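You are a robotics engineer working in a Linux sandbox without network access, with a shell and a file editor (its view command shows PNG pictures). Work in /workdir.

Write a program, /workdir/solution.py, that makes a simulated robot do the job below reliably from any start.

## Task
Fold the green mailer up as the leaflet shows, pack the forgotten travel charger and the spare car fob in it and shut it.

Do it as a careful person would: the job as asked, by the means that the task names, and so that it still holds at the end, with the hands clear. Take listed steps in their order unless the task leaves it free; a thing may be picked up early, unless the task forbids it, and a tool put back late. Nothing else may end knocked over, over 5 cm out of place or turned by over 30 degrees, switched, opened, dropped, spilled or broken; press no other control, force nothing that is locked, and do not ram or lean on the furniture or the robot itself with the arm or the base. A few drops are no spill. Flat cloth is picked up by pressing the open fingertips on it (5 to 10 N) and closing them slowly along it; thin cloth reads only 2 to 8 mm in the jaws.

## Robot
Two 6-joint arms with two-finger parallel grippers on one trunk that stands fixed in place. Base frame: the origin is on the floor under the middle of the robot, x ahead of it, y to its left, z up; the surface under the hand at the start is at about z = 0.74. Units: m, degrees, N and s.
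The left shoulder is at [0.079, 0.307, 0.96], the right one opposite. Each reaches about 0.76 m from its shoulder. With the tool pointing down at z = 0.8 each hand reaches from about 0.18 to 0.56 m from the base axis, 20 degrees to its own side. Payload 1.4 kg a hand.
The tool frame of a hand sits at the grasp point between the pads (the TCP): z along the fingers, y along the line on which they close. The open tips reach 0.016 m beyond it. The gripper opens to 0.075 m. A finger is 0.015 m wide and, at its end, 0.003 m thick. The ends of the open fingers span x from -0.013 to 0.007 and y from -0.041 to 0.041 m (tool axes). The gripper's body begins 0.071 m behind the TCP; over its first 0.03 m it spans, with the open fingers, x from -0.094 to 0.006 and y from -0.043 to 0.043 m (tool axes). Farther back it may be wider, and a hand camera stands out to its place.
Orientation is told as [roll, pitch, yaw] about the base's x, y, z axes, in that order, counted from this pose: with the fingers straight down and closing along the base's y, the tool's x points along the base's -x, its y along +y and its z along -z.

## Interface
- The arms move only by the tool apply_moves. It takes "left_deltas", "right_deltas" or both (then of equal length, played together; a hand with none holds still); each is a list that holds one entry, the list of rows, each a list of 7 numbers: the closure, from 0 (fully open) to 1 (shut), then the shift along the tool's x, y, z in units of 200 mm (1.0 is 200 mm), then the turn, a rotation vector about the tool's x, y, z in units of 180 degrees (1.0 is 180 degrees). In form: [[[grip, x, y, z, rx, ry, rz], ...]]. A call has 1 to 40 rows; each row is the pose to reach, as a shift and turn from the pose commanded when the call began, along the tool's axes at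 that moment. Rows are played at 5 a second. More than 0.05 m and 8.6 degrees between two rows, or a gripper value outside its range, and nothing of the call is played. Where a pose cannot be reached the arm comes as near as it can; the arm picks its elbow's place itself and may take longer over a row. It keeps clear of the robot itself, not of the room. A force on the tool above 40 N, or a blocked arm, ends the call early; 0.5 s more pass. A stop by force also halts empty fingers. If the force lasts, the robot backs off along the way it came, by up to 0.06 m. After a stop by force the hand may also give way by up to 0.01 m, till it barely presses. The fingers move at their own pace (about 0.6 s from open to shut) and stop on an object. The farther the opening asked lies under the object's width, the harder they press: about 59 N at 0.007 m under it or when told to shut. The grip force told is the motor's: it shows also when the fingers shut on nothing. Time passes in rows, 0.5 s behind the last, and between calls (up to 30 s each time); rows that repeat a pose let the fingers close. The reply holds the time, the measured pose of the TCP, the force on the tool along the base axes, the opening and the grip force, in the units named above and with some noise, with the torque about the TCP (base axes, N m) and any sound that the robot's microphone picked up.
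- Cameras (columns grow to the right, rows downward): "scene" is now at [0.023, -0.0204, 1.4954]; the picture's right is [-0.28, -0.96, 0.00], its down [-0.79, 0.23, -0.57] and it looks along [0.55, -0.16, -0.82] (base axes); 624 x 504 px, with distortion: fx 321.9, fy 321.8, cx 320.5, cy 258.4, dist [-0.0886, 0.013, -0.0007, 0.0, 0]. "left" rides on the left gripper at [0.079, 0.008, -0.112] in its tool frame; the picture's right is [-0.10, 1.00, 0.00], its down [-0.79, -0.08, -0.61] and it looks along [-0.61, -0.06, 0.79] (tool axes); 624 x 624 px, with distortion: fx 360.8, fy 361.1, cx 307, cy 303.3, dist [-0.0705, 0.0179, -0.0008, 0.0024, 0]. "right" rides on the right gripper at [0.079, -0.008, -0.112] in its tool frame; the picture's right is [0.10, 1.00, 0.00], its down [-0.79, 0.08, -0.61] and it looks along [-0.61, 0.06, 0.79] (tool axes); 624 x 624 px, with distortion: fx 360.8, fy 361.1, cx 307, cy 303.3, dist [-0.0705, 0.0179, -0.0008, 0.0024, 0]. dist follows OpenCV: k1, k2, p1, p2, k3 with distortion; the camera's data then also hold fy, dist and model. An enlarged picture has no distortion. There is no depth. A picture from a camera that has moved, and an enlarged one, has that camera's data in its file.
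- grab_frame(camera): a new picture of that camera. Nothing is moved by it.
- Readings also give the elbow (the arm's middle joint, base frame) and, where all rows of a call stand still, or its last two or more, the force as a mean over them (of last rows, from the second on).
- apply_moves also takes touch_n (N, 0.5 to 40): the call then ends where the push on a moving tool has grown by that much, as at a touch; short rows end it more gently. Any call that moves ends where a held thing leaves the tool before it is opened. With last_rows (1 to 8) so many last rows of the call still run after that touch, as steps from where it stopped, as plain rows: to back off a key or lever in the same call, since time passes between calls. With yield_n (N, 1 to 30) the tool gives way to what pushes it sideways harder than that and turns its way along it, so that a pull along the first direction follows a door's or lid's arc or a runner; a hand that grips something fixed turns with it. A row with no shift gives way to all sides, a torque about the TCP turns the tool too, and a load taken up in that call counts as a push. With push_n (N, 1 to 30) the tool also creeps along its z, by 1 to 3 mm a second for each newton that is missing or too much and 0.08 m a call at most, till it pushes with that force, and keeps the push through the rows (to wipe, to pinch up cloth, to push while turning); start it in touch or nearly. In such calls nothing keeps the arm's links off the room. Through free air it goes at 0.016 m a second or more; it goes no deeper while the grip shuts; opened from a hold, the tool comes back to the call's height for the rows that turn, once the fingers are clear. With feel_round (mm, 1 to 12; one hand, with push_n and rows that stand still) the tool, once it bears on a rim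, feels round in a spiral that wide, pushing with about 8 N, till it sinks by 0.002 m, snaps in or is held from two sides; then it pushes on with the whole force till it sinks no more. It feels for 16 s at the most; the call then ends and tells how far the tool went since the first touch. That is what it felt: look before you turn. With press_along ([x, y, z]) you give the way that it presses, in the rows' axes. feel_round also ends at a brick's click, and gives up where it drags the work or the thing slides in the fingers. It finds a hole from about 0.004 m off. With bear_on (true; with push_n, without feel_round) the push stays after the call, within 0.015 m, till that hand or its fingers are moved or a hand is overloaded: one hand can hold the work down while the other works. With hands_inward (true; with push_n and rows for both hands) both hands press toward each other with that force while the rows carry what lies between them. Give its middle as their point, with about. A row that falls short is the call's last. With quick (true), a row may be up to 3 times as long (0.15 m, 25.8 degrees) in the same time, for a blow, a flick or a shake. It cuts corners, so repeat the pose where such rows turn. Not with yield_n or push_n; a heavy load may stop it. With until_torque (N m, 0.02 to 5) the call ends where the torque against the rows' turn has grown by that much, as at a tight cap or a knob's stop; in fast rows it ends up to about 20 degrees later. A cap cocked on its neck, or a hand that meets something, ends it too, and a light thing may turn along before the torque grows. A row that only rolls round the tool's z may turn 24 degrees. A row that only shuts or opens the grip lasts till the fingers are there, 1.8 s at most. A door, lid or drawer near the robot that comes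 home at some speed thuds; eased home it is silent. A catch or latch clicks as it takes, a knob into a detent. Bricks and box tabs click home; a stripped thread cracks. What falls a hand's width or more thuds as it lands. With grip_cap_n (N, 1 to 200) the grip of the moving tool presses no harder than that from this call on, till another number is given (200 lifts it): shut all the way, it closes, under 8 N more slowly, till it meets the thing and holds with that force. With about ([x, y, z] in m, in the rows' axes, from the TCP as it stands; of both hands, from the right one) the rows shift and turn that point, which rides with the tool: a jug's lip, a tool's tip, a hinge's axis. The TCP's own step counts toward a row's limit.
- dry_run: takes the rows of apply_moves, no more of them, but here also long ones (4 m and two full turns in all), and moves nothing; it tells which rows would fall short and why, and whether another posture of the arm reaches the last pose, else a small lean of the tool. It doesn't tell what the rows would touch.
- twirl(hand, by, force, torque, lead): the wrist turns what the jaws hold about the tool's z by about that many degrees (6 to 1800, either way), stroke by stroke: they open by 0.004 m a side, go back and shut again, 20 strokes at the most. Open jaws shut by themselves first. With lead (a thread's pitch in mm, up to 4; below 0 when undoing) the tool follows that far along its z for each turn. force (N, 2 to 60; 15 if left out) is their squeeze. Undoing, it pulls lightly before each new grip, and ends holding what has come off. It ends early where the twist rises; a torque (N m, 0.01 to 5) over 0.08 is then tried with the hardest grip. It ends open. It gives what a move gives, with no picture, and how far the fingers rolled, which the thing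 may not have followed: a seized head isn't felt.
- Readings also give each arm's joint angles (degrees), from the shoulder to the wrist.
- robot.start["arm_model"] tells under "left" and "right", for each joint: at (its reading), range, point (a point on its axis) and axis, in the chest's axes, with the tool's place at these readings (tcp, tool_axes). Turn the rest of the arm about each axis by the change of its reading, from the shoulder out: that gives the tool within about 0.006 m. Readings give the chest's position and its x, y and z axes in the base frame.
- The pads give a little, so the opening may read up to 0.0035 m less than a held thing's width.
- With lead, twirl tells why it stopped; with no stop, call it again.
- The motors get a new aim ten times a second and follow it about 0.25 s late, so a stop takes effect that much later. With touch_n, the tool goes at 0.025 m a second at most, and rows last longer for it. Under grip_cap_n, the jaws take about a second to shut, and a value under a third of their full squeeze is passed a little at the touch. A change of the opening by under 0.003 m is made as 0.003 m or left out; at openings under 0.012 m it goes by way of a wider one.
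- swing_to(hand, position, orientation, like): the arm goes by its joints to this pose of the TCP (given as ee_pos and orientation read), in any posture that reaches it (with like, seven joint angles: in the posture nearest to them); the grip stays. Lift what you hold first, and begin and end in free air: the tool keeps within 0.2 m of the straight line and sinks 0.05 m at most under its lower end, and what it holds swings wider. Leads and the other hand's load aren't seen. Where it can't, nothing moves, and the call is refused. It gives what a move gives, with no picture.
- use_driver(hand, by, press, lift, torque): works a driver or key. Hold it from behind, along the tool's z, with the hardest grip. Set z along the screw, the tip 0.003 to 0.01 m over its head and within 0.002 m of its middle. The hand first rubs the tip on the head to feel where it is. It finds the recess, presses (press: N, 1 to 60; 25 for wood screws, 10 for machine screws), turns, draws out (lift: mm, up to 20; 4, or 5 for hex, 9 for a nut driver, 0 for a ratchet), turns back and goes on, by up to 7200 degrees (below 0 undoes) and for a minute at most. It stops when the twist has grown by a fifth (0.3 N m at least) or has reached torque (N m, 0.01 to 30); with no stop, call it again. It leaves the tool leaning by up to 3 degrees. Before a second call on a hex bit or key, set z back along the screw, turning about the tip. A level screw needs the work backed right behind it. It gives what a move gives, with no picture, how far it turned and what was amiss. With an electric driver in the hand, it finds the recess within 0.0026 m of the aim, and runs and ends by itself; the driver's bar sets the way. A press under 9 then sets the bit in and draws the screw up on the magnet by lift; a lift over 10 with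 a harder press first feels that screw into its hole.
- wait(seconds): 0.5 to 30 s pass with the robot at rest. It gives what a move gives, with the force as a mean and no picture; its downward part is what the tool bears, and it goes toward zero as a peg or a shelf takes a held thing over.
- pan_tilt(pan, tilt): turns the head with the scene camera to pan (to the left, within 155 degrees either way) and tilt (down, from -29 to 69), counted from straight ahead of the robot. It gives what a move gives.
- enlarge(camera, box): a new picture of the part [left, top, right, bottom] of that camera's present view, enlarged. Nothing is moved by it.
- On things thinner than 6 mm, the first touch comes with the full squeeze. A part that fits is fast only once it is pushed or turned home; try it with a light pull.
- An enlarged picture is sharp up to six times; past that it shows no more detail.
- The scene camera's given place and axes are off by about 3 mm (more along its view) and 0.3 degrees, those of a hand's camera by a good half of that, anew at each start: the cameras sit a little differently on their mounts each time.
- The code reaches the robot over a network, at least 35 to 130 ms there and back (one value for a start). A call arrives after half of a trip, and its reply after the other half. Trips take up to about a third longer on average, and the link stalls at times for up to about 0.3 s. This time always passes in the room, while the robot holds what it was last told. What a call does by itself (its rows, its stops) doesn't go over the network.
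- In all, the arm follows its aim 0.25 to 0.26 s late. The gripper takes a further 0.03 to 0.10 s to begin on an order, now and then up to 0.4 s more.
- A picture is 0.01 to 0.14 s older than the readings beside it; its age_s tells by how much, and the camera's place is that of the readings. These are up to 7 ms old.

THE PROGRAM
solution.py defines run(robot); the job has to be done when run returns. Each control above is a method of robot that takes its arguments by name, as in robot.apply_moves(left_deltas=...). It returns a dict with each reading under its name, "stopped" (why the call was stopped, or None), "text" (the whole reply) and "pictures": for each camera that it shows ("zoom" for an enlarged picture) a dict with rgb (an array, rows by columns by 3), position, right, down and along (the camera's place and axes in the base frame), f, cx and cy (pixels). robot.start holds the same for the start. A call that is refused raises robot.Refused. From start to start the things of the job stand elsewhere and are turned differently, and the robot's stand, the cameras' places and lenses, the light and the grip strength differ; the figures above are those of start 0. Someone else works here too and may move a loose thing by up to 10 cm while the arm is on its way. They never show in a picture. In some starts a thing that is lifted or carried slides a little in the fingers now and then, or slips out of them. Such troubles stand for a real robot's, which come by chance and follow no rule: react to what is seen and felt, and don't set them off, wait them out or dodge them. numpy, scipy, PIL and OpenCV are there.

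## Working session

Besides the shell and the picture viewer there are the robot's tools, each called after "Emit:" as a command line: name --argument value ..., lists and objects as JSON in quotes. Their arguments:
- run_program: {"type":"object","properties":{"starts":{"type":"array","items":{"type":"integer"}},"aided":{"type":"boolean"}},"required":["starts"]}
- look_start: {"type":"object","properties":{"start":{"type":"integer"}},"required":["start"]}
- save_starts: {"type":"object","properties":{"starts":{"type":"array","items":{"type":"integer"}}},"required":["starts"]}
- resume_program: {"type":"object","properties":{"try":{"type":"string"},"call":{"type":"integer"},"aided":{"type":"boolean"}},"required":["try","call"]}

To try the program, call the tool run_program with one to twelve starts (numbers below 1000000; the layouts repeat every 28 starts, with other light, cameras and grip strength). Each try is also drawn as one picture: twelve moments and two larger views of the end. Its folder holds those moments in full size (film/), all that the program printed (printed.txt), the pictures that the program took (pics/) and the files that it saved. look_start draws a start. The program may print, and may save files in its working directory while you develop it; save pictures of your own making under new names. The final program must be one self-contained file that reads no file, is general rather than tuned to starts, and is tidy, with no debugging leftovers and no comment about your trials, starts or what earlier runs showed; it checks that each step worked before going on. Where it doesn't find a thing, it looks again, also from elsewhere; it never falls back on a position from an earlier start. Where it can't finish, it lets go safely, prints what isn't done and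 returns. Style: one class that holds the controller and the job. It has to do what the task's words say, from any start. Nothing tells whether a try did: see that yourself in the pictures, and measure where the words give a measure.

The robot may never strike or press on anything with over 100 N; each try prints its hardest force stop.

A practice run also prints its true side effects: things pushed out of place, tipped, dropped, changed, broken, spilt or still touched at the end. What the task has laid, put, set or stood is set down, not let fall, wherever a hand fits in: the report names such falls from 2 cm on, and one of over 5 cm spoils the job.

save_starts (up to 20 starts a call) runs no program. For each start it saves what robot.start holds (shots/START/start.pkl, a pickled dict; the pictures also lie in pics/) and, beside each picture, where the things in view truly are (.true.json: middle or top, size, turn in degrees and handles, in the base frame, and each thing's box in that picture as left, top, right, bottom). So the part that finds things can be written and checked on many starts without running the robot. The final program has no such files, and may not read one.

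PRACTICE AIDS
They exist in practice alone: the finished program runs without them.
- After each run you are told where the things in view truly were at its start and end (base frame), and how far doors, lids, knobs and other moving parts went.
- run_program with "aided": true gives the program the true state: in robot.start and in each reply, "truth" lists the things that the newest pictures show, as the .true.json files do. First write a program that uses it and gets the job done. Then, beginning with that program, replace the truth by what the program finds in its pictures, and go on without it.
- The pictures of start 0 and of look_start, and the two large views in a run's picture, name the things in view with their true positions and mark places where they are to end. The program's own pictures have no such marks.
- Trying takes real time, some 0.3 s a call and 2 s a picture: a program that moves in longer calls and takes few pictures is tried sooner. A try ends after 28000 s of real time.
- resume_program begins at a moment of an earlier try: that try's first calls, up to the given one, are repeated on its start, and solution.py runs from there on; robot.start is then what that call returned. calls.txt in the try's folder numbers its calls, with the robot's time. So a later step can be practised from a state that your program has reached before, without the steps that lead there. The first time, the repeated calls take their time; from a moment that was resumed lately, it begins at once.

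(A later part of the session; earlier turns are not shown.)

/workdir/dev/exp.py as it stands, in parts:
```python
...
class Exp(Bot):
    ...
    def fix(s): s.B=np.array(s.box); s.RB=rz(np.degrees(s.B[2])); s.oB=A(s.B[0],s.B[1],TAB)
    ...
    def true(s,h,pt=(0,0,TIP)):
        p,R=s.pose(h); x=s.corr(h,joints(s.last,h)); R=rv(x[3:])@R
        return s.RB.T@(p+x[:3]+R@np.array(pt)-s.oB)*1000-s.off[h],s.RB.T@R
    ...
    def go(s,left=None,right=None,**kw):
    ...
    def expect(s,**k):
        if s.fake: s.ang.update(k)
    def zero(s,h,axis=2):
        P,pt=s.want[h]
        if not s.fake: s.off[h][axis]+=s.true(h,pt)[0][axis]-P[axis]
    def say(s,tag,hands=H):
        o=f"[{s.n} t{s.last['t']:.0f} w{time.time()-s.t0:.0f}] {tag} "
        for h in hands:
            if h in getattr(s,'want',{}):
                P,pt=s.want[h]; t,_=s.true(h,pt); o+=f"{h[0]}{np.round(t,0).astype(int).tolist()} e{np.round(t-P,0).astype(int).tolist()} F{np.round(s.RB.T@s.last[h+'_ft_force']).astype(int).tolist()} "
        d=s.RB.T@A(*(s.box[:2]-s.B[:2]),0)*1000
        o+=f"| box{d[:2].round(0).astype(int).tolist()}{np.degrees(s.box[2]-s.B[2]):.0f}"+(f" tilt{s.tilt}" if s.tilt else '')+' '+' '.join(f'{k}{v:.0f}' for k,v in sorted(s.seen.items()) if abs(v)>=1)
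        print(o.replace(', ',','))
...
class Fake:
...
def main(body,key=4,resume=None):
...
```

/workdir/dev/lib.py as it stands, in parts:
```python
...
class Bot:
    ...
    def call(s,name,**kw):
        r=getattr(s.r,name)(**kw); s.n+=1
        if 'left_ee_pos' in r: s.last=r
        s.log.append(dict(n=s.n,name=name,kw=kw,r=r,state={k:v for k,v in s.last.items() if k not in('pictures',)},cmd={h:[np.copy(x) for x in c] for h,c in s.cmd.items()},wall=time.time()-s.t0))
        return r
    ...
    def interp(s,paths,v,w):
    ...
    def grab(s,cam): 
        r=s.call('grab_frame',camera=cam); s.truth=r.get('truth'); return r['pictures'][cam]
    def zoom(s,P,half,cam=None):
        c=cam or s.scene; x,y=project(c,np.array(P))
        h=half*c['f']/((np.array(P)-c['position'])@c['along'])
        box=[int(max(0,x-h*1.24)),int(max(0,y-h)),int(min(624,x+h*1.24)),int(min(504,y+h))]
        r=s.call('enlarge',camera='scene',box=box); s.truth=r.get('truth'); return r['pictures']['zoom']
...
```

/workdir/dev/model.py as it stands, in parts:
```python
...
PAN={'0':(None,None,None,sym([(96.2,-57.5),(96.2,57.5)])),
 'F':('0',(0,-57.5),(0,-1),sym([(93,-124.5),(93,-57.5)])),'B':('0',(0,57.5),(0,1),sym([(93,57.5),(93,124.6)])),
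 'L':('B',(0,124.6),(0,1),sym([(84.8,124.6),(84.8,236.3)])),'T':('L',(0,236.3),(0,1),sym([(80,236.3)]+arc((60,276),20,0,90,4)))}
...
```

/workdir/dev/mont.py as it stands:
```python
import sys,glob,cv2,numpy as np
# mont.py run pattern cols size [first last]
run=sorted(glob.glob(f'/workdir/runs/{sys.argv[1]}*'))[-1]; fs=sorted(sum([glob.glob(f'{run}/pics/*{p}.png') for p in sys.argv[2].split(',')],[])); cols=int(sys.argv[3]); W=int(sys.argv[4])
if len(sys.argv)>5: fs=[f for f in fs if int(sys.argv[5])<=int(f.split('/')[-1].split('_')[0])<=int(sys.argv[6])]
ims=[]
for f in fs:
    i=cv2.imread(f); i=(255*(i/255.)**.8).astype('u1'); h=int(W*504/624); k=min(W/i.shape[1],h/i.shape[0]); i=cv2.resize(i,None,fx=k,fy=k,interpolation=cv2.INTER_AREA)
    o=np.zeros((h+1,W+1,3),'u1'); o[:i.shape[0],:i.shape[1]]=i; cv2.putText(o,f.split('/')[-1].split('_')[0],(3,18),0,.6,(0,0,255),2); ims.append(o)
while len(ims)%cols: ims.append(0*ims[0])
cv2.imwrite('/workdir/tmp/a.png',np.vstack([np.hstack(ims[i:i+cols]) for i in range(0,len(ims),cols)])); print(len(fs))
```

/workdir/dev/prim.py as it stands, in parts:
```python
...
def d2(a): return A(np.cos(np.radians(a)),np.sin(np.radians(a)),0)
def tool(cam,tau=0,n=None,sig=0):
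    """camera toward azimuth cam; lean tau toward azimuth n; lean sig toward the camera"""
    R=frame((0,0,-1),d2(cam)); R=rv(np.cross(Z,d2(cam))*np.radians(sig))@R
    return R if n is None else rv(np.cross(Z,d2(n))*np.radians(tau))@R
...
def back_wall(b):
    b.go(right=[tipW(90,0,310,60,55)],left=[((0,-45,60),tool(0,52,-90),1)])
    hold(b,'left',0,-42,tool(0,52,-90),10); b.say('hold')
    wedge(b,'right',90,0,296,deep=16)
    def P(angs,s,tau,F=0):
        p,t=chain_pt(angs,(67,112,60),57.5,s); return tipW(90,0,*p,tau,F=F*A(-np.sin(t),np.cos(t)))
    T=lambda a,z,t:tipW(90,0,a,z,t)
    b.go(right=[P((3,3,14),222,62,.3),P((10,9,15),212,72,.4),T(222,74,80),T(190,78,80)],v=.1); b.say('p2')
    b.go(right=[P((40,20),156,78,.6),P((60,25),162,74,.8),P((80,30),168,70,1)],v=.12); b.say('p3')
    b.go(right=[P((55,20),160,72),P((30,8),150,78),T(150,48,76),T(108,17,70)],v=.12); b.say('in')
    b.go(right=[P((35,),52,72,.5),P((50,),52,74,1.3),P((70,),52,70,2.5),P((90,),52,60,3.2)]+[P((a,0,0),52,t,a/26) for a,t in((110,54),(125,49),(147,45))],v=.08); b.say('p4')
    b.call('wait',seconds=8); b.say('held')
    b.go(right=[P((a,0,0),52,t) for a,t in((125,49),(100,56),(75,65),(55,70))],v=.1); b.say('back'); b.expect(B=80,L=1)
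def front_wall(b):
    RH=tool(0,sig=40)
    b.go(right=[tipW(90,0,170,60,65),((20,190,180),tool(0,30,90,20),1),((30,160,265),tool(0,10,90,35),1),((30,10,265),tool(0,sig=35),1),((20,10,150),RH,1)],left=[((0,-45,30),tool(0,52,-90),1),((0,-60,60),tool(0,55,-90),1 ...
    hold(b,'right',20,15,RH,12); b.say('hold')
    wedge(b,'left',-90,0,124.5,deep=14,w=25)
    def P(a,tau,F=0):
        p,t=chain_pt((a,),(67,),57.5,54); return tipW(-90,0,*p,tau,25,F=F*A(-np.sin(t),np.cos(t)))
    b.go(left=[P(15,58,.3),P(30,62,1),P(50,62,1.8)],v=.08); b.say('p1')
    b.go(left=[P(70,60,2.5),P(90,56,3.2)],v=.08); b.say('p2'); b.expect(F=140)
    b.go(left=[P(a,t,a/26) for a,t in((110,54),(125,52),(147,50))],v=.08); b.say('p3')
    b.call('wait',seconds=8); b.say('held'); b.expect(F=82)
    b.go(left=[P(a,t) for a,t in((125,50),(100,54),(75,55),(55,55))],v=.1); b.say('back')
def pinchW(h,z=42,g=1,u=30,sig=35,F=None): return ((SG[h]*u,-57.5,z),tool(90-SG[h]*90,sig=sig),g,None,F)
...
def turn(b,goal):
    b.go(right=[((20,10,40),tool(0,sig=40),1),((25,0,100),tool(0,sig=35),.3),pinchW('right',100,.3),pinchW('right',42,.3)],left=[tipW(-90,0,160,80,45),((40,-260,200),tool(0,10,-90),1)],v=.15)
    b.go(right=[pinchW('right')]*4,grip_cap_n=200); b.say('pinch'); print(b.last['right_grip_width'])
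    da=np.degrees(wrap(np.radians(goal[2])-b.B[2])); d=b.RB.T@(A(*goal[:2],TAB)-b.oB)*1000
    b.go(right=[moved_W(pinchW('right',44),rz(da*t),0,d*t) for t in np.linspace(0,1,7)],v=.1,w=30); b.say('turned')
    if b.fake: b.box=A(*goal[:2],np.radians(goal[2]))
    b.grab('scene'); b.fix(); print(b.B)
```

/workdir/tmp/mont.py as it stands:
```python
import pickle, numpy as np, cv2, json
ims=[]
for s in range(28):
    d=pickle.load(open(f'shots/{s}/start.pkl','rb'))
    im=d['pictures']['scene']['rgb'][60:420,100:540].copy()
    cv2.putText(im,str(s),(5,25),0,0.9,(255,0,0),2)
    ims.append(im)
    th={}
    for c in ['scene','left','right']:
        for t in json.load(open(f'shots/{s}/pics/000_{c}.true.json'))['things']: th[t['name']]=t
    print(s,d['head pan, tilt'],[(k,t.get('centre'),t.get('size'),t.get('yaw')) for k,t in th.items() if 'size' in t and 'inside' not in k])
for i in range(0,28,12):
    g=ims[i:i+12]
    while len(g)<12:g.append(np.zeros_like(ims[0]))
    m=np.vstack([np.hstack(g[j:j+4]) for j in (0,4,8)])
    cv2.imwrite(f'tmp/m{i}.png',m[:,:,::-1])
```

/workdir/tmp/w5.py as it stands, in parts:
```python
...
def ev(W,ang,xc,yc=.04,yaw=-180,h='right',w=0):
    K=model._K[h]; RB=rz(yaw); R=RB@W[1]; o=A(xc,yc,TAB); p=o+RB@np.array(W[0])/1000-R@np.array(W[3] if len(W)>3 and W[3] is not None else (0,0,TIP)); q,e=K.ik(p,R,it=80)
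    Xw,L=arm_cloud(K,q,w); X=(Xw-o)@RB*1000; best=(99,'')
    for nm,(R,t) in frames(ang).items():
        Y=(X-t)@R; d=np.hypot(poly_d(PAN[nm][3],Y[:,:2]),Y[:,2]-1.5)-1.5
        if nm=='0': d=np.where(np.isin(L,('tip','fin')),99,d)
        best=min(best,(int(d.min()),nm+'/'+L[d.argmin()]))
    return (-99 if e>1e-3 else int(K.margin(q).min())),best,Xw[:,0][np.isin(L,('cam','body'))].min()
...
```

Emit:
resume_program --try "026_start26" --call 22 --aided true

```text
start 26: the program ran to its end; ended at 126 s after 52 calls; force stops 0; side effects: lp box flap is still touched; picture: runs/030_start26/film.png
truly, at the start (base frame, m): green mailer middle [0.391, 0.058, 0.741], turned -167.0 degrees; forgotten travel charger middle [0.384, 0.519, 0.75], turned 21.0 degrees; green mailer inside top [0.392, 0.054, 0.743], turned -167.0 degrees; spare car fob middle [0.504, -0.335, 0.748], turned 76.0 degrees; green mailer tuck flap middle [0.449, -0.202, 0.741], turned to -0.0 degrees (shut 90.0, open 0.0); green mailer right lid wing middle [0.323, -0.143, 0.741], turned to 0.0 degrees (shut 90.0, open 0.0); green mailer lid middle [0.43, -0.119, 0.741], turned to -0.0 degrees (shut 90.0, open 0.0)
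truly, at the end (base frame, m): green mailer middle [0.362, 0.04, 0.744], turned -163.0 degrees; forgotten travel charger middle [0.384, 0.519, 0.75], turned 21.0 degrees; green mailer inside top [0.364, 0.037, 0.745], turned -163.0 degrees; spare car fob middle [0.504, -0.335, 0.748], turned 76.0 degrees; green mailer back wall middle [0.388, -0.042, 0.758], turned to 31.8 degrees (shut 90.0, open 0.0); green mailer right back ear middle [0.275, -0.077, 0.757], turned to -1.2 degrees (shut 90.0, open 0.0); green mailer right lid wing middle [0.306, -0.149, 0.803], turned to 0.3 degrees (shut 90.0, open 0.0); green mailer lid middle [0.411, -0.116, 0.803], turned to 0.5 degrees (shut 90.0, open 0.0); green mailer right outer wall middle [0.238, 0.002, 0.744], turned to 0.0 degrees (shut 90.0, open 0.0); green mailer right wall top middle [0.203, -0.009, 0.744], turned to -0.1 degrees (shut 90.0, open 0.0); green mailer right inner wall middle [0.169, -0.02, 0.744], turned to -0.1 degrees (shut 90.0, open 0.0); green mailer front wall middle [0.336, 0.127, 0.75], turned to 5.7 degrees (shut 90.0, open 0.0); green mailer right front ear middle [0.223, 0.09, 0.75], turned to 0.0 degrees (shut 90.0, open 0.0); green mailer left back ear middle [0.501, -0.006, 0.757], turned to -1.3 degrees (shut 90.0, open 0.0); green mailer tuck flap middle [0.432, -0.184, 0.851], turned to 11.7 degrees (shut 90.0, open 0.0); green mailer left lid wing middle [0.516, -0.084, 0.803], turned to 0.2 degrees (shut 90.0, open 0.0)
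truly, parts that move: green mailer tuck flap turns from 90 (shut) to 0 (open) degrees: -0 at the start, -0 to 31.4 on the way, 11.7 at the end; green mailer right lid wing turns from 90 (shut) to 0 (open) degrees: 0 at the start, 0 to 0.3 on the way, 0.3 at the end; green mailer lid turns from 90 (shut) to 0 (open) degrees: -0 at the start, -0.1 to 8.6 on the way, 0.5 at the end; green mailer front wall turns from 90 (shut) to 0 (open) degrees: -0 at the start, -0 to 16.8 on the way, 5.7 at the end; green mailer back wall turns from 90 (shut) to 0 (open) degrees: -0 at the start, -0 to 76.6 on the way, 31.8 at the end; green mailer right back ear turns from 90 (shut) to 0 (open) degrees: 0.3 at the start, -1.4 to 0.4 on the way, -1.2 at the end; green mailer left front ear turns from 90 (shut) to 0 (open) degrees: 0.1 at the start, 0.1 to 0.1 on the way, 0.1 at the end; green mailer right front ear turns from 90 (shut) to 0 (open) degrees: 0 at the start, 0 to 0 on the way, 0 at the end
,24] | box[0,-4]0 F7
[  2.2 297.3  -2.9] 0.0736 10.5
[40 t55 w69] roll12 r[3,218,-1] e[3,0,-4] F[-1,1,24] | box[0,-4]0 F7 T16
[  2.7 291.6  14.4] 0.073 6.6
[41 t56 w73] roll24 r[4,217,0] e[3,-1,-3] F[0,-1,24] | box[0,-4]0 F7 T31
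[  3.  283.9  29. ] 0.071 8.9
[43 t59 w78] let go r[4,223,19] e[4,1,-4] F[1,0,-1] | box[0,-4]0 F7 T12
[47 t64 w88] hold l[0,-44,2] e[0,-2,-1] F[1,-1,12] r[0,310,60] e[0,0,0] F[-1,0,0] | box[0,2]0 F7 T12
[49 t67 w94] land r[-1,311,0] e[-1,1,-2] F[-1,2,1] | box[0,2]0 F7 T12
[50 t68 w98] under r[-2,288,2] e[-2,8,-3] F[2,5,2] | box[0,2]0 F7 L1 T14
[51 t70 w103] p2 l[0,-45,4] e[0,-3,1] F[0,-3,12] r[2,191,72] e[2,1,-6] F[-2,3,0] | box[0,1]0 tilt10 B10 F10 L7 LO1 RO1 T12
[52 t73 w111] p3 l[0,-45,5] e[0,-3,2] F[-1,-1,11] r[1,38,159] e[1,2,-4] F[2,1,0] | box[0,-1]0 tilt17 B77 F17 L9 LBE-3 LO3 RBE-1 RO2 T12
[53 t76 w120] in l[0,-48,2] e[0,-6,-1] F[-1,-4,11] r[-21,121,34] e[-21,13,17] F[-2,9,5] | box[-2,-2]3 B35 F9 L2 LBE-1 RBE-1 T12
[54 t79 w129] p4 l[0,-51,2] e[0,-9,-1] F[0,-6,13] r[5,51,7] e[5,37,-24] F[-2,13,6] | box[0,-5]1 B75 F9 L2 LBE-1 RBE-1
[55 t88 w150] held l[0,-51,2] e[0,-9,-1] F[0,-6,13] r[5,51,7] e[5,37,-24] F[0,13,6] | box[0,-6]1 B75 F9 L2 LBE-1 RBE-1
[56 t90 w157] back l[0,-49,3] e[0,-7,0] F[0,-4,12] r[0,90,38] e[0,1,-5] F[-1,0,-2] | box[0,-4]1 tilt3 B42 F10 LBE-1 LO1 RBE-1 RO1 T12
[60 t97 w175] hold l[21,-139,58] e[1,1,-2] F[0,0,1] r[22,13,8] e[2,-2,5] F[2,2,17] | box[7,-30]353 B32 F8 LBE-1 RBE-1
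[62 t100 w182] land l[27,-138,4] e[2,1,2] F[0,-3,4] | box[7,-30]353 B32 LBE-1 RBE-1
[63 t101 w187] under l[24,-112,5] e[-1,-1,0] F[-1,-2,0] | box[7,-30]353 B32 F4 LBE-1 RBE-1
[64 t102 w191] p1 l[26,-90,46] e[1,3,4] F[-1,-1,-1] r[22,13,8] e[2,-2,5] F[3,0,16] | box[7,-30]353 B32 F6 LBE-1 RBE-1
[65 t104 w194] p2 l[26,-52,60] e[1,7,4] F[0,-1,-1] r[22,13,8] e[2,-2,5] F[2,1,17] | box[7,-30]353 B32 F6 LBE-1 RBE-1
[66 t106 w197] p3 l[31,-15,21] e[6,-2,-11] F[0,-1,1] r[22,13,8] e[2,-2,5] F[2,0,16] | box[7,-30]353 B32 F6 LBE-1 RBE-1
[67 t114 w214] held l[31,-15,21] e[6,-2,-11] F[1,0,2] r[22,13,8] e[2,-2,5] F[2,-1,17] | box[7,-30]353 B32 F6 LBE-1 RBE-1
[68 t116 w220] back l[26,-89,45] e[1,1,0] F[2,0,1] r[22,13,8] e[2,-2,5] F[3,1,16] | box[7,-30]353 B32 F6 LBE-1 RBE-1
[71 t122 w230] pinch l[41,-259,197] e[1,1,-3] F[0,0,0] r[30,-58,43] e[0,-1,1] F[0,-1,0] | box[3,2]0 B32 F6 LBE-1 RBE-1
0.0
[72 t126 w238] turned l[41,-259,197] e[1,1,-3] F[0,0,0] r[34,103,45] e[1,-1,1] F[0,0,0] | box[9,32]-339 tilt2 B32 F6 LBE-1 RBE-1 T12
[ 0.362   0.04   -2.8449]
```

```bash
cd /workdir; head -20 runs/030_start26/printed.txt
```

```text
[26 t29 w7] down l[25,-131,0] e[0,0,0] F[2,-1,2] | box[0,0]0 
[27 t30 w9] edge l[25,-121,0] e[0,2,0] F[0,-1,2] | box[0,3]0 
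[28 t32 w14] press l[26,-48,0] e[1,-4,-3] F[0,0,25] | box[0,3]0 
[  25.7 -124.8   -1.9]
[29 t38 w27] roll0 l[26,-49,0] e[1,-4,-3] F[0,0,25] | box[0,3]0 
[  26.1 -124.3   -1.9] 0.0736 11.0
[30 t39 w31] roll12 l[26,-46,0] e[1,-2,-3] F[0,-3,25] | box[0,3]0 F15
[  25.8 -119.3   15.2] 0.073 7.9
[31 t40 w34] roll24 l[24,-41,-2] e[-1,3,-5] F[0,0,23] | box[0,4]0 F7
[  24.9 -101.7   23.8] 0.0563 0.1
[33 t43 w40] let go l[24,-48,21] e[-1,1,-2] F[-1,2,-1] | box[0,2]0 F7
[36 t45 w45] down r[0,303,0] e[0,0,0] F[0,0,4] | box[0,0]0 F7
[37 t46 w47] edge r[1,294,0] e[1,0,0] F[-1,2,2] | box[0,-4]0 F7
[38 t48 w51] press r[3,221,-1] e[2,3,-4] F[-1,-2,24] | box[0,-4]0 F7
[  2.  297.8  -3. ]
[39 t54 w65] roll0 r[3,222,-1] e[2,4,-4] F[-1,-1,24] | box[0,-4]0 F7
[  2.2 297.3  -2.9] 0.0736 10.5
[40 t55 w69] roll12 r[3,218,-1] e[3,0,-4] F[-1,1,24] | box[0,-4]0 F7 T16
[  2.7 291.6  14.4] 0.073 6.6
[41 t56 w73] roll24 r[4,217,0] e[3,-1,-3] F[0,-1,24] | box[0,-4]0 F7 T31
```

```bash
cd /workdir; cat >> dev/prim.py <<'E'
def need(b,ok,what):
    if not ok and not b.fake: print('FAILED',what); raise Stop
def pry(b,h,E,n,cam,top=25,press=24,cap=8,t0=6):
    E=A(*E,0); N=d2(n); R=lambda t: tool(cam,t,n); sb=np.sign(R(0)[:,1]@N)
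    PB=lambda w=.075:(0,sb*w/2,TIP); PA=lambda w=.075:(0,-sb*(w/2+.0015),TIP); G=lambda p,**kw: b.go(**{h:p},**kw)
    W=lambda P,t=10,F=None:(P,R(t),0,PB(),F)
    G([W(E+7*N+25*Z)])
    G([W(E+7*N+6*Z),W(E+7*N,F=-2*Z)],v=.06); b.zero(h)
    G([W(E+7*N,F=-.8*Z),W(E-1*N,F=-.8*Z-1*N)],v=.05); b.say('edge',[h])
    E=b.true(h,PB())[0]*A(1,1,0); Pa=E-76.5*N+3*Z
    G([W(E,t0,-1.5*Z),(Pa,R(t0),0,PA(),-press*Z)],v=.08); print(b.true(h,PB())[0].round(1),b.true(h,PA())[0].round(1))
    G([(Pa,R(t0),1,PA(),-press*Z)],grip_cap_n=cap); w=b.last[h+'_grip_width']; print(b.true(h,PB(w))[0].round(1),w,b.last[h+'_grip_force'])
    G([(Pa,R(-top),1,PA(w-.002),-press*Z)],w=30)
    b.say('roll',[h]); w=b.last[h+'_grip_width']; print(b.true(h,PB(w))[0].round(1),w,b.last[h+'_grip_force'])
    G([(Pa,R(-14),1,PA(w),-press*Z),(Pa,R(-13),0,PA(w),-press*Z/2),(Pa+20*Z+4*N,R(-12),0,PA())],w=30); b.say('let go',[h])
    return w>.064
E
sed -i "s/hold(b,'left',0,-42,tool(0,52,-90),10)/hold(b,'left',0,-30,tool(0,53,-90),15)/; s/left=\[((0,-45,60),tool(0,52,-90),1)\])/left=[((0,-30,60),tool(0,53,-90),1)])/; s/left=\[((0,-45,30),tool(0,52,-90),1),((0,-60,60)/left=[((0,-30,30),tool(0,53,-90),1),((0,-60,60)/" dev/prim.py
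sed -i "s/b.go(right=\[P((55,20),160,72),P((30,8),150,78),T(150,48,76),T(108,17,70)\],v=.12); b.say('in')/need(b,b.ang['B']>84,'lift'); b.go(right=[P((55,20),160,72),P((32,6),150,78),T(150,50,77),T(108,19,71)],v=.12); b.say('in')/" dev/prim.py
cat > solution.py <<'E'
import sys; sys.path.insert(0,'/workdir/dev')
from prim import *
def body(b):
    b.fix()
    b.go(left=[((25,-100,70),tool(0,10,-90),0)],right=[((0,250,80),tool(0,10,90),0)])
    need(b,pry(b,'left',(25,-124.5),-90,0),'pry'); b.grab('scene'); b.fix(); b.expect(F=12)
    need(b,pry(b,'right',(0,296),90,0),'pry'); b.grab('scene'); b.fix(); b.expect(T=12)
    back_wall(b); b.grab('scene'); b.fix(); need(b,b.ang['B']>70,'back')
    front_wall(b); b.grab('scene'); b.fix(); need(b,b.ang['F']>70,'front')
    turn(b,(.39,0,-90)); b.zoom(b.oB+A(0,0,.05),.25)
run=main(body,26,('026',22))
if __name__=='__main__':
    os.chdir('/tmp'); run(Fake(26))
E
python3 solution.py | grep -E "IK|reach|Error|turned|File" | tail -22
```

```text
Traceback (most recent call last):
  File "/workdir/solution.py", line 13, in <module>
    os.chdir('/tmp'); run(Fake(26))
                      ~~~^^^^^^^^^^
  File "/workdir/dev/exp.py", line 120, in run
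    try: b.scene=b.grab('scene'); body(b)
                                  ~~~~^^^
  File "/workdir/solution.py", line 8, in body
    back_wall(b); b.grab('scene'); b.fix(); need(b,b.ang['B']>70,'back')
    ~~~~~~~~~^^^
  File "/workdir/dev/prim.py", line 84, in back_wall
    need(b,b.ang['B']>84,'lift'); b.go(right=[P((55,20),160,72),P((32,6),150,78),T(150,50,77),T(108,19,71)],v=.12); b.say('in')
           ~~~~~^^^^^
KeyError: 'B'
```

Emit:
resume_program --try "026_start26" --call 22 --aided true

```text
start 26: the program ran to its end; ended at 40 s after 9 calls; force stops 0; side effects: none; picture: runs/031_start26/film.png
truly, at the start (base frame, m): green mailer middle [0.391, 0.058, 0.741], turned -167.0 degrees; forgotten travel charger middle [0.384, 0.519, 0.75], turned 21.0 degrees; green mailer inside top [0.392, 0.054, 0.743], turned -167.0 degrees; spare car fob middle [0.504, -0.335, 0.748], turned 76.0 degrees; green mailer tuck flap middle [0.449, -0.202, 0.741], turned to -0.0 degrees (shut 90.0, open 0.0); green mailer right lid wing middle [0.323, -0.143, 0.741], turned to 0.0 degrees (shut 90.0, open 0.0); green mailer lid middle [0.43, -0.119, 0.741], turned to -0.0 degrees (shut 90.0, open 0.0)
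truly, at the end (base frame, m): green mailer middle [0.379, 0.034, 0.742], turned -177.0 degrees; forgotten travel charger middle [0.384, 0.519, 0.75], turned 21.0 degrees; green mailer inside top [0.379, 0.03, 0.743], turned -177.0 degrees; spare car fob middle [0.504, -0.335, 0.748], turned 76.0 degrees; green mailer front wall middle [0.375, 0.124, 0.746], turned to 7.2 degrees (shut 90.0, open 0.0); green mailer tuck flap middle [0.391, -0.232, 0.742], turned to 0.0 degrees (shut 90.0, open 0.0); green mailer right front ear middle [0.256, 0.117, 0.745], turned to 0.1 degrees (shut 90.0, open 0.0); green mailer lid middle [0.387, -0.147, 0.742], turned to 0.1 degrees (shut 90.0, open 0.0); green mailer right outer wall middle [0.249, 0.028, 0.742], turned to 0.3 degrees (shut 90.0, open 0.0); green mailer left front ear middle [0.493, 0.128, 0.745], turned to 0.1 degrees (shut 90.0, open 0.0); green mailer right lid wing middle [0.278, -0.152, 0.742], turned to 0.2 degrees (shut 90.0, open 0.0); green mailer left lid wing middle [0.497, -0.142, 0.742], turned to 0.2 degrees (shut 90.0, open 0.0); green mailer right wall top middle [0.212, 0.026, 0.742], turned to -0.0 degrees (shut 90.0, open 0.0); green mailer back wall middle [0.383, -0.057, 0.742], turned to -0.3 degrees (shut 90.0, open 0.0); green mailer left outer wall middle [0.509, 0.04, 0.742], turned to 0.2 degrees (shut 90.0, open 0.0); green mailer right inner wall middle [0.176, 0.024, 0.742], turned to -0.0 degrees (shut 90.0, open 0.0)
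truly, parts that move: green mailer tuck flap turns from 90 (shut) to 0 (open) degrees: -0 at the start, -0 to -0 on the way, 0 at the end; green mailer right lid wing turns from 90 (shut) to 0 (open) degrees: 0 at the start, 0 to 0.2 on the way, 0.2 at the end; green mailer lid turns from 90 (shut) to 0 (open) degrees: -0 at the start, -0 to 0.1 on the way, 0.1 at the end; green mailer front wall turns from 90 (shut) to 0 (open) degrees: -0 at the start, -0 to 30 on the way, 7.2 at the end; green mailer back wall turns from 90 (shut) to 0 (open) degrees: -0 at the start, -0.3 to -0 on the way, -0.3 at the end; green mailer right back ear turns from 90 (shut) to 0 (open) degrees: 0.3 at the start, 0.3 to 0.3 on the way, 0.3 at the end; green mailer left front ear turns from 90 (shut) to 0 (open) degrees: 0.1 at the start, 0.1 to 0.1 on the way, 0.1 at the end; green mailer right front ear turns from 90 (shut) to 0 (open) degrees: 0 at the start, 0 to 0.1 on the way, 0.1 at the end
[27 t30 w6] edge l[25,-124,0] e[0,-1,0] F[0,-2,1] | box[0,0]0 
[  27.7 -130.2   -3.1] [ 28.2 -53.8  -0.3]
[  28.4 -128.3   -3. ] 0.0576 7.9
[30 t38 w21] roll l[26,-63,5] e[0,-15,2] F[-1,-4,25] | box[0,-1]0 F30
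[  25.8 -114.4   31.2] 0.0576 7.2
[31 t40 w24] let go l[29,-55,19] e[4,-3,-4] F[2,-1,-1] | box[3,1]1 F7
FAILED pry
```

```bash
cd /workdir; python3 - <<'E'
s=open('/workdir/dev/prim.py').read()
i=s.rindex('def pry(')
s=s[:i]+'''def pry(b,h,E,n,cam,top=25,press=27,t0=5.5):
    E=A(*E,0); N=d2(n); R=lambda t: tool(cam,t,n); sb=np.sign(R(0)[:,1]@N)
    PB=lambda w=.075:(0,sb*w/2,TIP); PA=lambda w=.075:(0,-sb*(w/2+.0015),TIP); G=lambda p,**kw: b.go(**{h:p},**kw)
    W=lambda P,t=10,F=None:(P,R(t),0,PB(),F)
    def tell(t): w=b.last[h+'_grip_width']; print(' ',t,b.true(h,PB(w))[0].round(1),b.true(h,PA(w))[0].round(1),w,b.last[h+'_grip_force']); return w
    G([W(E+7*N+25*Z)])
    G([W(E+7*N+6*Z),W(E+7*N,F=-2*Z)],v=.06); b.zero(h)
    G([W(E+7*N,F=-.8*Z),W(E-1*N,F=-.8*Z-1*N)],v=.05); b.say('edge',[h])
    E=b.true(h,PB())[0]*A(1,1,0); Pa=E-76.5*N+3*Z; F=-press*Z-1.2*N
    G([W(E,t0,-1.5*Z-1.2*N),(Pa,R(t0),0,PA(),F)],v=.08); tell('press')
    G([(Pa,R(t0),1,PA(),F),(Pa,R(t0-3),1,PA(),F),(Pa,R(-1),1,PA(),F)],grip_cap_n=4,w=6); w=tell('grip')
    G([(Pa,R(-top),1,PA(w-.002),-press*Z)],w=30,grip_cap_n=9)
    b.say('roll',[h]); w=tell('roll')
    G([(Pa,R(-14),1,PA(w),-press*Z),(Pa,R(-13),0,PA(w),-press*Z/2),(Pa+20*Z+4*N,R(-12),0,PA())],w=30); b.say('let go',[h])
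    return w>.064
'''
s=s.replace("b.ang['B']>84","b.ang.get('B',0)>84")
open('/workdir/dev/prim.py','w').write(s)
E
sed -i "s/pry(b,'left',(25,-124.5),-90,0)/pry(b,'left',(0,-116),-90,0,top=22)/" solution.py
python3 solution.py | grep -E "IK|reach|Error|turned|File" | tail -22
```

```text
[68 t93 w1] turned l[40,-260,200] e[0,0,0] F[2,-1,0] r[52,63,44] e[0,0,0] F[0,0,0] | box[0,0]0 
```

Emit:
resume_program --try "026_start26" --call 22 --aided true

```text
start 26: the program ran to its end; ended at 41 s after 9 calls; force stops 0; side effects: none; picture: runs/032_start26/film.png
truly, at the start (base frame, m): green mailer middle [0.391, 0.058, 0.741], turned -167.0 degrees; forgotten travel charger middle [0.384, 0.519, 0.75], turned 21.0 degrees; green mailer inside top [0.392, 0.054, 0.743], turned -167.0 degrees; spare car fob middle [0.504, -0.335, 0.748], turned 76.0 degrees; green mailer tuck flap middle [0.449, -0.202, 0.741], turned to -0.0 degrees (shut 90.0, open 0.0); green mailer right lid wing middle [0.323, -0.143, 0.741], turned to 0.0 degrees (shut 90.0, open 0.0); green mailer lid middle [0.43, -0.119, 0.741], turned to -0.0 degrees (shut 90.0, open 0.0)
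truly, at the end (base frame, m): green mailer middle [0.382, 0.032, 0.742], turned -178.0 degrees; forgotten travel charger middle [0.384, 0.519, 0.75], turned 21.0 degrees; green mailer inside top [0.382, 0.028, 0.743], turned -178.0 degrees; spare car fob middle [0.504, -0.335, 0.748], turned 76.0 degrees; green mailer front wall middle [0.379, 0.122, 0.747], turned to 9.2 degrees (shut 90.0, open 0.0); green mailer tuck flap middle [0.392, -0.234, 0.742], turned to -0.0 degrees (shut 90.0, open 0.0); green mailer lid middle [0.389, -0.149, 0.742], turned to 0.0 degrees (shut 90.0, open 0.0); green mailer right front ear middle [0.261, 0.117, 0.747], turned to 0.0 degrees (shut 90.0, open 0.0); green mailer left front ear middle [0.498, 0.125, 0.747], turned to 0.1 degrees (shut 90.0, open 0.0); green mailer right outer wall middle [0.252, 0.027, 0.742], turned to 0.1 degrees (shut 90.0, open 0.0); green mailer right lid wing middle [0.279, -0.153, 0.742], turned to 0.3 degrees (shut 90.0, open 0.0); green mailer left lid wing middle [0.498, -0.145, 0.742], turned to 0.2 degrees (shut 90.0, open 0.0); green mailer left outer wall middle [0.512, 0.036, 0.742], turned to 0.0 degrees (shut 90.0, open 0.0); green mailer back wall middle [0.386, -0.059, 0.742], turned to -0.0 degrees (shut 90.0, open 0.0); green mailer right wall top middle [0.216, 0.026, 0.742], turned to 0.0 degrees (shut 90.0, open 0.0); green mailer left wall top middle [0.549, 0.038, 0.742], turned to -0.0 degrees (shut 90.0, open 0.0)
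truly, parts that move: green mailer tuck flap turns from 90 (shut) to 0 (open) degrees: -0 at the start, -0 to -0 on the way, -0 at the end; green mailer right lid wing turns from 90 (shut) to 0 (open) degrees: 0 at the start, 0 to 0.3 on the way, 0.3 at the end; green mailer lid turns from 90 (shut) to 0 (open) degrees: -0 at the start, -0 to -0 on the way, 0 at the end; green mailer front wall turns from 90 (shut) to 0 (open) degrees: -0 at the start, -0 to 28.7 on the way, 9.2 at the end; green mailer back wall turns from 90 (shut) to 0 (open) degrees: -0 at the start, -0 to -0 on the way, -0 at the end; green mailer right back ear turns from 90 (shut) to 0 (open) degrees: 0.3 at the start, 0.3 to 0.4 on the way, 0.4 at the end; green mailer left front ear turns from 90 (shut) to 0 (open) degrees: 0.1 at the start, 0.1 to 0.1 on the way, 0.1 at the end; green mailer right front ear turns from 90 (shut) to 0 (open) degrees: 0 at the start, 0 to 0 on the way, 0 at the end
[27 t30 w8] edge l[1,-114,0] e[1,1,0] F[0,0,1] | box[0,2]0 
  press [   3.6 -117.9   -3.9] [  4.3 -42.2  -1.6] 0.0742 0.0
  grip [   4.  -114.3    0.8] [  4.5 -49.8  -0.9] 0.063 5.0
[30 t40 w30] roll l[2,-47,0] e[1,-10,-3] F[-1,-2,28] | box[-1,3]0 F29
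  roll [   1.4 -104.6   25.2] [  1.9 -46.8   0.4] 0.0614 5.5
[31 t41 w33] let go l[4,-44,20] e[3,-3,-3] F[-1,1,-2] | box[0,3]0 F9
FAILED pry
```

```bash
cd /workdir; python3 - <<'E'
s=open('/workdir/dev/prim.py').read()
s=s.replace("top=25,press=27,t0=5.5","top=25,press=27,t0=4.2")
s=s.replace("G([(Pa,R(t0),1,PA(),F),(Pa,R(t0-3),1,PA(),F),(Pa,R(-1),1,PA(),F)],grip_cap_n=4,w=6); w=tell('grip')","G([(Pa,R(t0),1,PA(),F)],grip_cap_n=8); w0=w=tell('grip'); Pa=Pa+N*(.074-w)*1000; top=top*.074/max(w,.055)")
s=s.replace("w=30,grip_cap_n=9)","w=30)").replace("return w>.064","return w>.05 and w0-w<.006")
open('/workdir/dev/prim.py','w').write(s)
E
sed -i "s/top=22/top=23/" solution.py
python3 solution.py | grep -E "IK|reach|Error|turned|File" | tail -22
```

```text
[68 t92 w1] turned l[40,-260,200] e[0,0,0] F[2,-1,0] r[52,63,44] e[0,0,0] F[0,0,0] | box[0,0]0 
```

Emit:
resume_program --try "026_start26" --call 22 --aided true

```text
start 26: the program ran to its end; ended at 124 s after 48 calls; force stops 0; side effects: lp box front is still touched; picture: runs/033_start26/film.png
truly, at the start (base frame, m): green mailer middle [0.391, 0.058, 0.741], turned -167.0 degrees; forgotten travel charger middle [0.384, 0.519, 0.75], turned 21.0 degrees; green mailer inside top [0.392, 0.054, 0.743], turned -167.0 degrees; spare car fob middle [0.504, -0.335, 0.748], turned 76.0 degrees; green mailer tuck flap middle [0.449, -0.202, 0.741], turned to -0.0 degrees (shut 90.0, open 0.0); green mailer right lid wing middle [0.323, -0.143, 0.741], turned to 0.0 degrees (shut 90.0, open 0.0); green mailer lid middle [0.43, -0.119, 0.741], turned to -0.0 degrees (shut 90.0, open 0.0)
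truly, at the end (base frame, m): green mailer middle [0.391, -0.007, 0.743], turned -90.0 degrees; forgotten travel charger middle [0.384, 0.519, 0.75], turned 21.0 degrees; green mailer inside top [0.395, -0.007, 0.745], turned -90.0 degrees; spare car fob middle [0.504, -0.335, 0.748], turned 76.0 degrees; green mailer front wall middle [0.333, -0.006, 0.778], turned to 88.5 degrees (shut 90.0, open 0.0); green mailer right front ear middle [0.332, -0.125, 0.777], turned to -0.7 degrees (shut 90.0, open 0.0); green mailer right outer wall middle [0.39, -0.137, 0.744], turned to 0.1 degrees (shut 90.0, open 0.0); green mailer back wall middle [0.46, -0.007, 0.774], turned to 71.4 degrees (shut 90.0, open 0.0); green mailer right wall top middle [0.389, -0.174, 0.745], turned to -0.1 degrees (shut 90.0, open 0.0); green mailer right back ear middle [0.459, -0.126, 0.773], turned to -1.0 degrees (shut 90.0, open 0.0); green mailer left front ear middle [0.334, 0.112, 0.776], turned to -0.7 degrees (shut 90.0, open 0.0); green mailer lid middle [0.488, -0.007, 0.858], turned to 1.6 degrees (shut 90.0, open 0.0); green mailer left outer wall middle [0.392, 0.123, 0.743], turned to 0.4 degrees (shut 90.0, open 0.0); green mailer right inner wall middle [0.389, -0.21, 0.745], turned to -0.1 degrees (shut 90.0, open 0.0); green mailer right lid wing middle [0.487, -0.117, 0.859], turned to 0.2 degrees (shut 90.0, open 0.0); green mailer left back ear middle [0.46, 0.111, 0.771], turned to -1.0 degrees (shut 90.0, open 0.0)
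truly, parts that move: green mailer tuck flap turns from 90 (shut) to 0 (open) degrees: -0 at the start, -0 to 32.3 on the way, 12.3 at the end; green mailer right lid wing turns from 90 (shut) to 0 (open) degrees: 0 at the start, 0 to 0.2 on the way, 0.2 at the end; green mailer lid turns from 90 (shut) to 0 (open) degrees: -0 at the start, -0.1 to 12.3 on the way, 1.6 at the end; green mailer front wall turns from 90 (shut) to 0 (open) degrees: -0 at the start, -0 to 142.2 on the way, 88.5 at the end; green mailer back wall turns from 90 (shut) to 0 (open) degrees: -0 at the start, -0 to 137.9 on the way, 71.4 at the end; green mailer right back ear turns from 90 (shut) to 0 (open) degrees: 0.3 at the start, -6.1 to 0.3 on the way, -1 at the end; green mailer left front ear turns from 90 (shut) to 0 (open) degrees: 0.1 at the start, -14.8 to 0.1 on the way, -0.7 at the end; green mailer right front ear turns from 90 (shut) to 0 (open) degrees: 0 at the start, -14.8 to 0.1 on the way, -0.7 at the end
| box[0,-4]0 F11
  press [  1.2 297.6  -3.3] [  2.4 221.6  -1.6] 0.0746 0.1
  grip [  2.7 297.1  -3.9] [  3.5 225.3  -2.1] 0.0704 7.8
[38 t53 w68] roll r[3,220,-1] e[3,-1,-4] F[0,0,26] | box[0,-4]0 F11 T32
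  roll [  2.1 282.2  29.6] [  2.9 220.4  -0.3] 0.0672 10.1
[39 t55 w72] let go r[3,226,21] e[3,1,-2] F[-2,0,0] | box[0,-4]0 F11 T12
[43 t62 w85] hold l[3,-31,2] e[3,-1,-1] F[-1,0,13] r[0,310,60] e[0,0,0] F[0,-1,0] | box[0,0]0 F11 T12
[45 t64 w91] land r[-1,311,0] e[-1,1,-2] F[2,-1,3] | box[0,0]0 F11 T12
[46 t66 w95] under r[-2,288,3] e[-2,8,-2] F[1,4,1] | box[0,0]0 F11 L1 T14
[47 t68 w101] p2 l[3,-32,2] e[3,-2,-1] F[-1,-1,15] r[1,195,70] e[1,5,-8] F[-1,4,-3] | box[0,-1]0 B21 F11 L12 T12
[48 t70 w108] p3 l[3,-32,2] e[3,-2,-1] F[0,1,14] r[0,37,162] e[0,1,-1] F[-3,1,-1] | box[0,-1]0 B91 F11 L10 T12
[49 t74 w116] in l[3,-32,2] e[3,-2,-1] F[0,1,15] r[-1,107,21] e[-1,-1,2] F[0,1,1] | box[0,-1]0 B37 F11 L2 T12
[50 t76 w124] p4 l[3,-32,2] e[3,-2,-1] F[0,0,14] r[4,24,31] e[4,10,0] F[2,7,5] | box[0,-1]0 B137 F11 L2 LBE-4 RBE-4 T12
[51 t85 w144] held l[3,-32,2] e[3,-2,-1] F[0,0,15] r[4,24,31] e[4,9,0] F[1,7,6] | box[0,-1]0 B138 F11 L2 LBE-6 RBE-6 T12
[52 t87 w150] back l[3,-32,2] e[3,-2,-1] F[1,-1,15] r[-1,88,43] e[-1,0,0] F[0,1,1] | box[0,-1]0 B79 F11 L2 LBE-1 RBE-1 T12
[56 t95 w164] hold l[20,-140,59] e[0,0,-1] F[0,0,0] r[22,13,9] e[2,-2,6] F[2,2,17] | box[0,-3]0 B78 F11 L2 LBE-1 RBE-1
[58 t97 w170] land l[26,-139,2] e[1,-1,-1] F[0,-3,3] | box[0,-3]0 B78 F11 L2 LBE-1 RBE-1
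[59 t99 w173] under l[24,-118,3] e[-1,-8,-2] F[0,-5,1] | box[0,-3]0 B78 F12 L2 LBE-1 RBE-1
[60 t100 w178] p1 l[24,-102,34] e[-1,-8,-8] F[-2,-5,-2] r[22,13,9] e[2,-2,6] F[3,0,17] | box[0,-3]0 B78 F41 L2 LBE-1 RBE-1
[61 t102 w181] p2 l[23,-61,52] e[-2,-2,-3] F[-1,-3,-1] r[22,13,9] e[2,-2,6] F[2,1,16] | box[0,-2]0 B78 F91 L2 LBE-1 RBE-1
[62 t103 w185] p3 l[26,-20,36] e[1,-7,4] F[-1,-7,7] r[22,13,9] e[2,-2,6] F[3,1,17] | box[0,-2]0 B78 F140 L2 LBE-1 LFE-9 RBE-1 RFE-9
[63 t112 w204] held l[26,-19,35] e[1,-6,2] F[1,-7,7] r[21,13,9] e[1,-2,6] F[3,1,17] | box[0,-2]0 B78 F142 L2 LBE-1 LFE-15 RBE-1 RFE-15
[64 t114 w211] back l[25,-89,44] e[0,1,0] F[1,1,1] r[22,13,9] e[2,-2,6] F[3,1,18] | box[0,-2]0 B78 F84 L2 LBE-1 RBE-1
[67 t119 w223] pinch l[40,-260,198] e[0,0,-2] F[1,0,0] r[30,-57,45] e[0,0,3] F[1,-1,0] | box[2,6]0 B76 F90 L2 LBE-1 RBE-1
0.0022
[68 t124 w240] turned l[40,-260,198] e[0,0,-2] F[1,-1,0] r[50,66,46] e[-2,-2,2] F[0,0,0] | box[-7,47]88 tilt1 B71 F88 L2 LBE-1 RBE-1
[ 0.391  -0.007  -1.5708]
```

```bash
cd /workdir
python3 dev/mont.py 033 zoom 1 800; tail -5 runs/033_start26/calls.txt | cut -c1-150; head -12 runs/033_start26/printed.txt
```

```text
2
66 117.4 s apply_moves
67 119.2 s apply_moves
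68 123.5 s apply_moves
69 123.6 s grab_frame
70 123.7 s enlarge
[27 t30 w9] edge l[1,-114,0] e[1,1,0] F[1,-1,2] | box[0,2]0 
  press [   3.5 -118.6   -3.4] [  3.9 -42.5  -1.3] 0.0746 0.0
  grip [   3.8 -118.4   -3.5] [  4.1 -44.3  -1.5] 0.0726 6.6
[30 t39 w34] roll l[2,-39,0] e[1,0,-3] F[0,-1,27] | box[0,2]0 F32
  roll [   1.3 -105.    27.7] [  1.9 -39.9   0.2] 0.0691 12.0
[31 t40 w37] let go l[5,-45,19] e[4,-2,-4] F[-1,3,-1] | box[0,2]0 F11
[35 t44 w44] edge r[0,294,0] e[0,-1,0] F[0,0,2] | box[0,-4]0 F11
  press [  1.2 297.6  -3.3] [  2.4 221.6  -1.6] 0.0746 0.1
  grip [  2.7 297.1  -3.9] [  3.5 225.3  -2.1] 0.0704 7.8
[38 t53 w68] roll r[3,220,-1] e[3,-1,-4] F[0,0,26] | box[0,-4]0 F11 T32
  roll [  2.1 282.2  29.6] [  2.9 220.4  -0.3] 0.0672 10.1
[39 t55 w72] let go r[3,226,21] e[3,1,-2] F[-2,0,0] | box[0,-4]0 F11 T12
```

View /workdir/tmp/a.png

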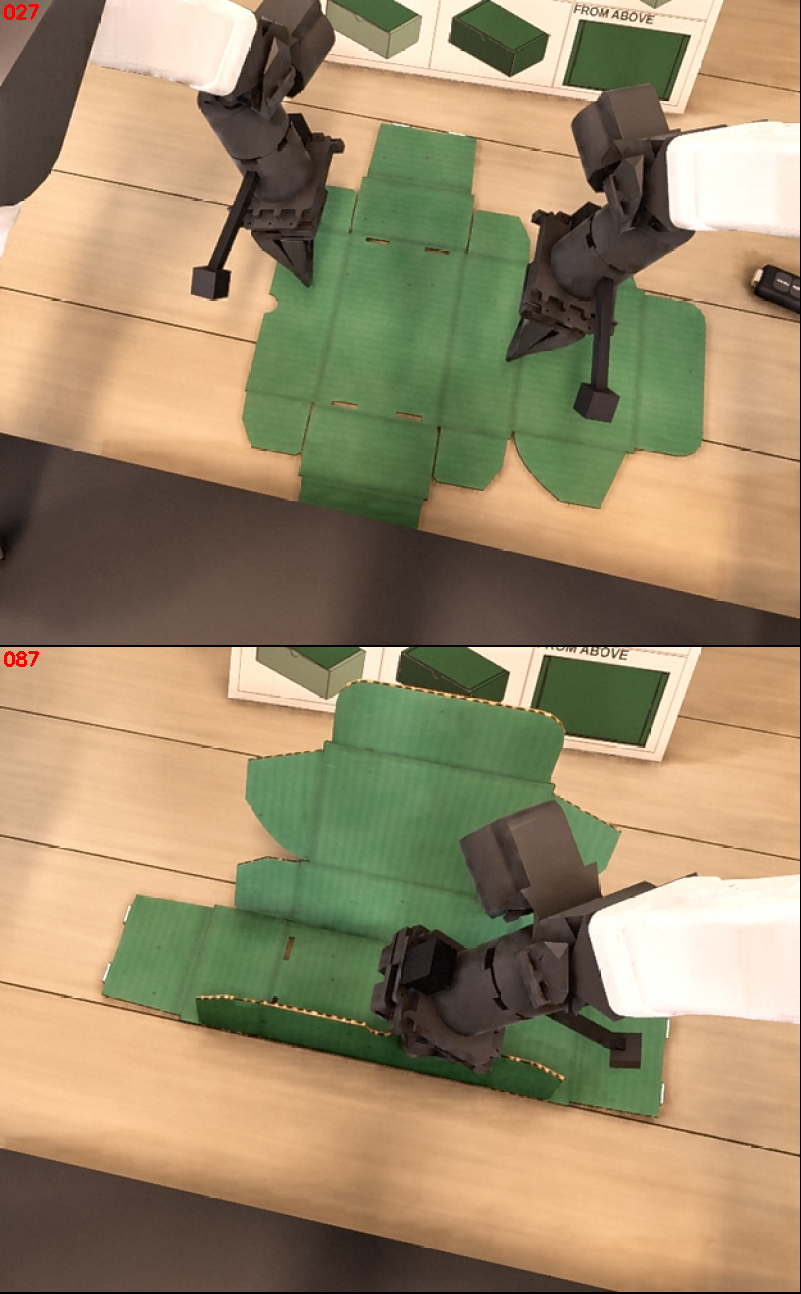

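```bash
cd /workdir; cat > tmp/w6.py <<'E'
from w5 import *
import model
model.PAN.pop('RFE'); F=model.PAN.pop('F'); model.PAN.pop('LFE')
ang=dict(B=79,L=2,T=12)
for t in np.linspace(0,1,7): print(round(t,2),ev(pinchW('right'),ang,.38,.04*(1-t),-180+90*t),ev(pinchW('right',100),ang,.38,.04*(1-t),-180+90*t))
import pickle
L=pickle.load(open('/workdir/runs/033_start26/log.pkl','rb'))
for l in L[-8:]: print(l['n'],l['name'],l['state']['t'],{k:l['ang'].get(k) for k in('B','L','F','T')})
E
cd tmp; python3 w6.py
```

```text
0.0 (57, (69, 'RO/tip'), np.float64(0.19040340504769987)) (48, (97, 'L/body'), np.float64(0.19040431654982198))
0.17 (64, (69, 'RO/tip'), np.float64(0.17680500201009883)) (62, (97, 'L/body'), np.float64(0.17680649706193258))
0.33 (54, (69, 'RO/tip'), np.float64(0.17705442838171617)) (58, (97, 'L/body'), np.float64(0.17705564059575404))
0.5 (45, (69, 'RO/tip'), np.float64(0.19113342858750748)) (50, (97, 'L/body'), np.float64(0.191135086024678))
0.67 (40, (69, 'RO/tip'), np.float64(0.21808279529068972)) (45, (97, 'L/body'), np.float64(0.21808536128048925))
0.83 (39, (69, 'RO/tip'), np.float64(0.256066581907459)) (44, (97, 'L/body'), np.float64(0.256069857974804))
1.0 (42, (56, 'T/motor'), np.float64(0.27949958100979416)) (47, (74, 'T/motor'), np.float64(0.2794999861844024))
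63 wait 111.7 {'B': 78.0, 'L': 1.6, 'F': 142.2, 'T': 12.3}
64 apply_moves 113.9 {'B': 78.0, 'L': 1.6, 'F': 83.8, 'T': 12.3}
65 grab_frame 113.9 {'B': 78.0, 'L': 1.6, 'F': 83.8, 'T': 12.3}
66 apply_moves 117.4 {'B': 77.5, 'L': 1.6, 'F': 83.7, 'T': 12.3}
67 apply_moves 119.2 {'B': 75.7, 'L': 1.6, 'F': 90.0, 'T': 12.3}
68 apply_moves 123.5 {'B': 71.4, 'L': 1.6, 'F': 88.5, 'T': 12.3}
69 grab_frame 123.5 {'B': 71.4, 'L': 1.6, 'F': 88.5, 'T': 12.3}
70 enlarge 123.5 {'B': 71.4, 'L': 1.6, 'F': 88.5, 'T': 12.3}
```

```bash
cd /workdir; cat >> dev/prim.py <<'E'
M=np.diag([-1.,1,1]); MY=np.diag([1.,-1,1])
def side(h,W):
    """waypoint written for the right hand, mirrored for the left"""
    if h=='right': return W
    W=list(W)+[None]*(5-len(W))
    return (M@np.array(W[0],float),M@W[1]@MY,W[2],None if W[3] is None else MY@np.array(W[3]),None if W[4] is None else M@np.array(W[4],float))
def sgo(b,h,path,**kw): return b.go(**{h:[side(h,W) for W in path]},**kw)
def ear_W(back,phi,F=0,gap=0,z=22,wall=80):
    s=1 if back else -1; t=np.radians(phi); rho=np.interp(phi,[0,140],[30,41]); e=A(np.cos(t),-s*np.sin(t),0); nrm=A(np.sin(t),s*np.cos(t),0)
    P=A(93,s*(57.5+z/np.tan(np.radians(wall))),z)+rho*e+(5.5+gap)*nrm
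    R=tool(-90,60,0,np.interp(phi,[70,140],[0,28])) if back else tool(0,sig=47)
    return (P,R,1,None,-F*nrm)
def ears(b,h,hold=5):
    S=h[0].upper()
    for back in (0,1):
        E=lambda *a,**k: ear_W(back,*a,wall=76 if back else 90,**k); nm=S+'FB'[back]+'E'
        W=E(0,gap=14); up=lambda W,d:(W[0]+d,*W[1:3])
        sgo(b,h,[up(W,A(50,0,40)),up(W,A(25,0,8)),W] if back else [up(W,A(10,0,70)),W],v=.2); b.say('at',[h])
        sgo(b,h,[E(a,a/80) for a in (0,30,60,90)],v=.1); b.say('90',[h]); b.expect(**{nm:135})
        sgo(b,h,[E(a,a/75) for a in (115,145)],v=.08); b.say('140',[h])
        b.call('wait',seconds=hold); b.say('held',[h]); b.expect(**{nm:80})
        sgo(b,h,[E(a) for a in (115,90,65)]+[up(E(65),A(60,0,40 if back else 15))]+([] if back else [((200,60,60),tool(-90,60,0),1)]),v=.15); b.say('back',[h])
E
cat > solution.py <<'E'
import sys; sys.path.insert(0,'/workdir/dev')
from prim import *
def body(b):
    b.fix()
    sgo(b,'left',[((230,-70,150),tool(-45,sig=30),1)])
    ears(b,'left'); b.zoom(b.oB+A(0,0,.05),.2)
run=main(body,26,('033',70))
if __name__=='__main__':
    os.chdir('/tmp'); run(Fake(26))
E
AUDIT=1 python3 solution.py | grep -E "IK|reach|Error|near|File" | tail -22
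```

```text
  near[73/16] l:LFE/fin:6@15
  near[74/8] l:LFE/tip:-1@2 l:LFE/fin:-1@2
  near[75/4] l:LFE/tip:-1@3 l:LFE/fin:-1@3
  near[77/31] l:LFE/fin:-1@2 l:LFE/tip:-1@3
  near[78/10] l:LBE/tip:5@7 l:LBE/fin:2@9
  near[79/8] l:LBE/tip:-1@2 l:LBE/fin:-1@1
  near[80/4] l:LBE/tip:-1@3 l:LFE/fin:8@3 l:LBE/fin:3@3
  near[82/13] l:LBE/fin:-1@2 l:LBE/tip:-1@3
```

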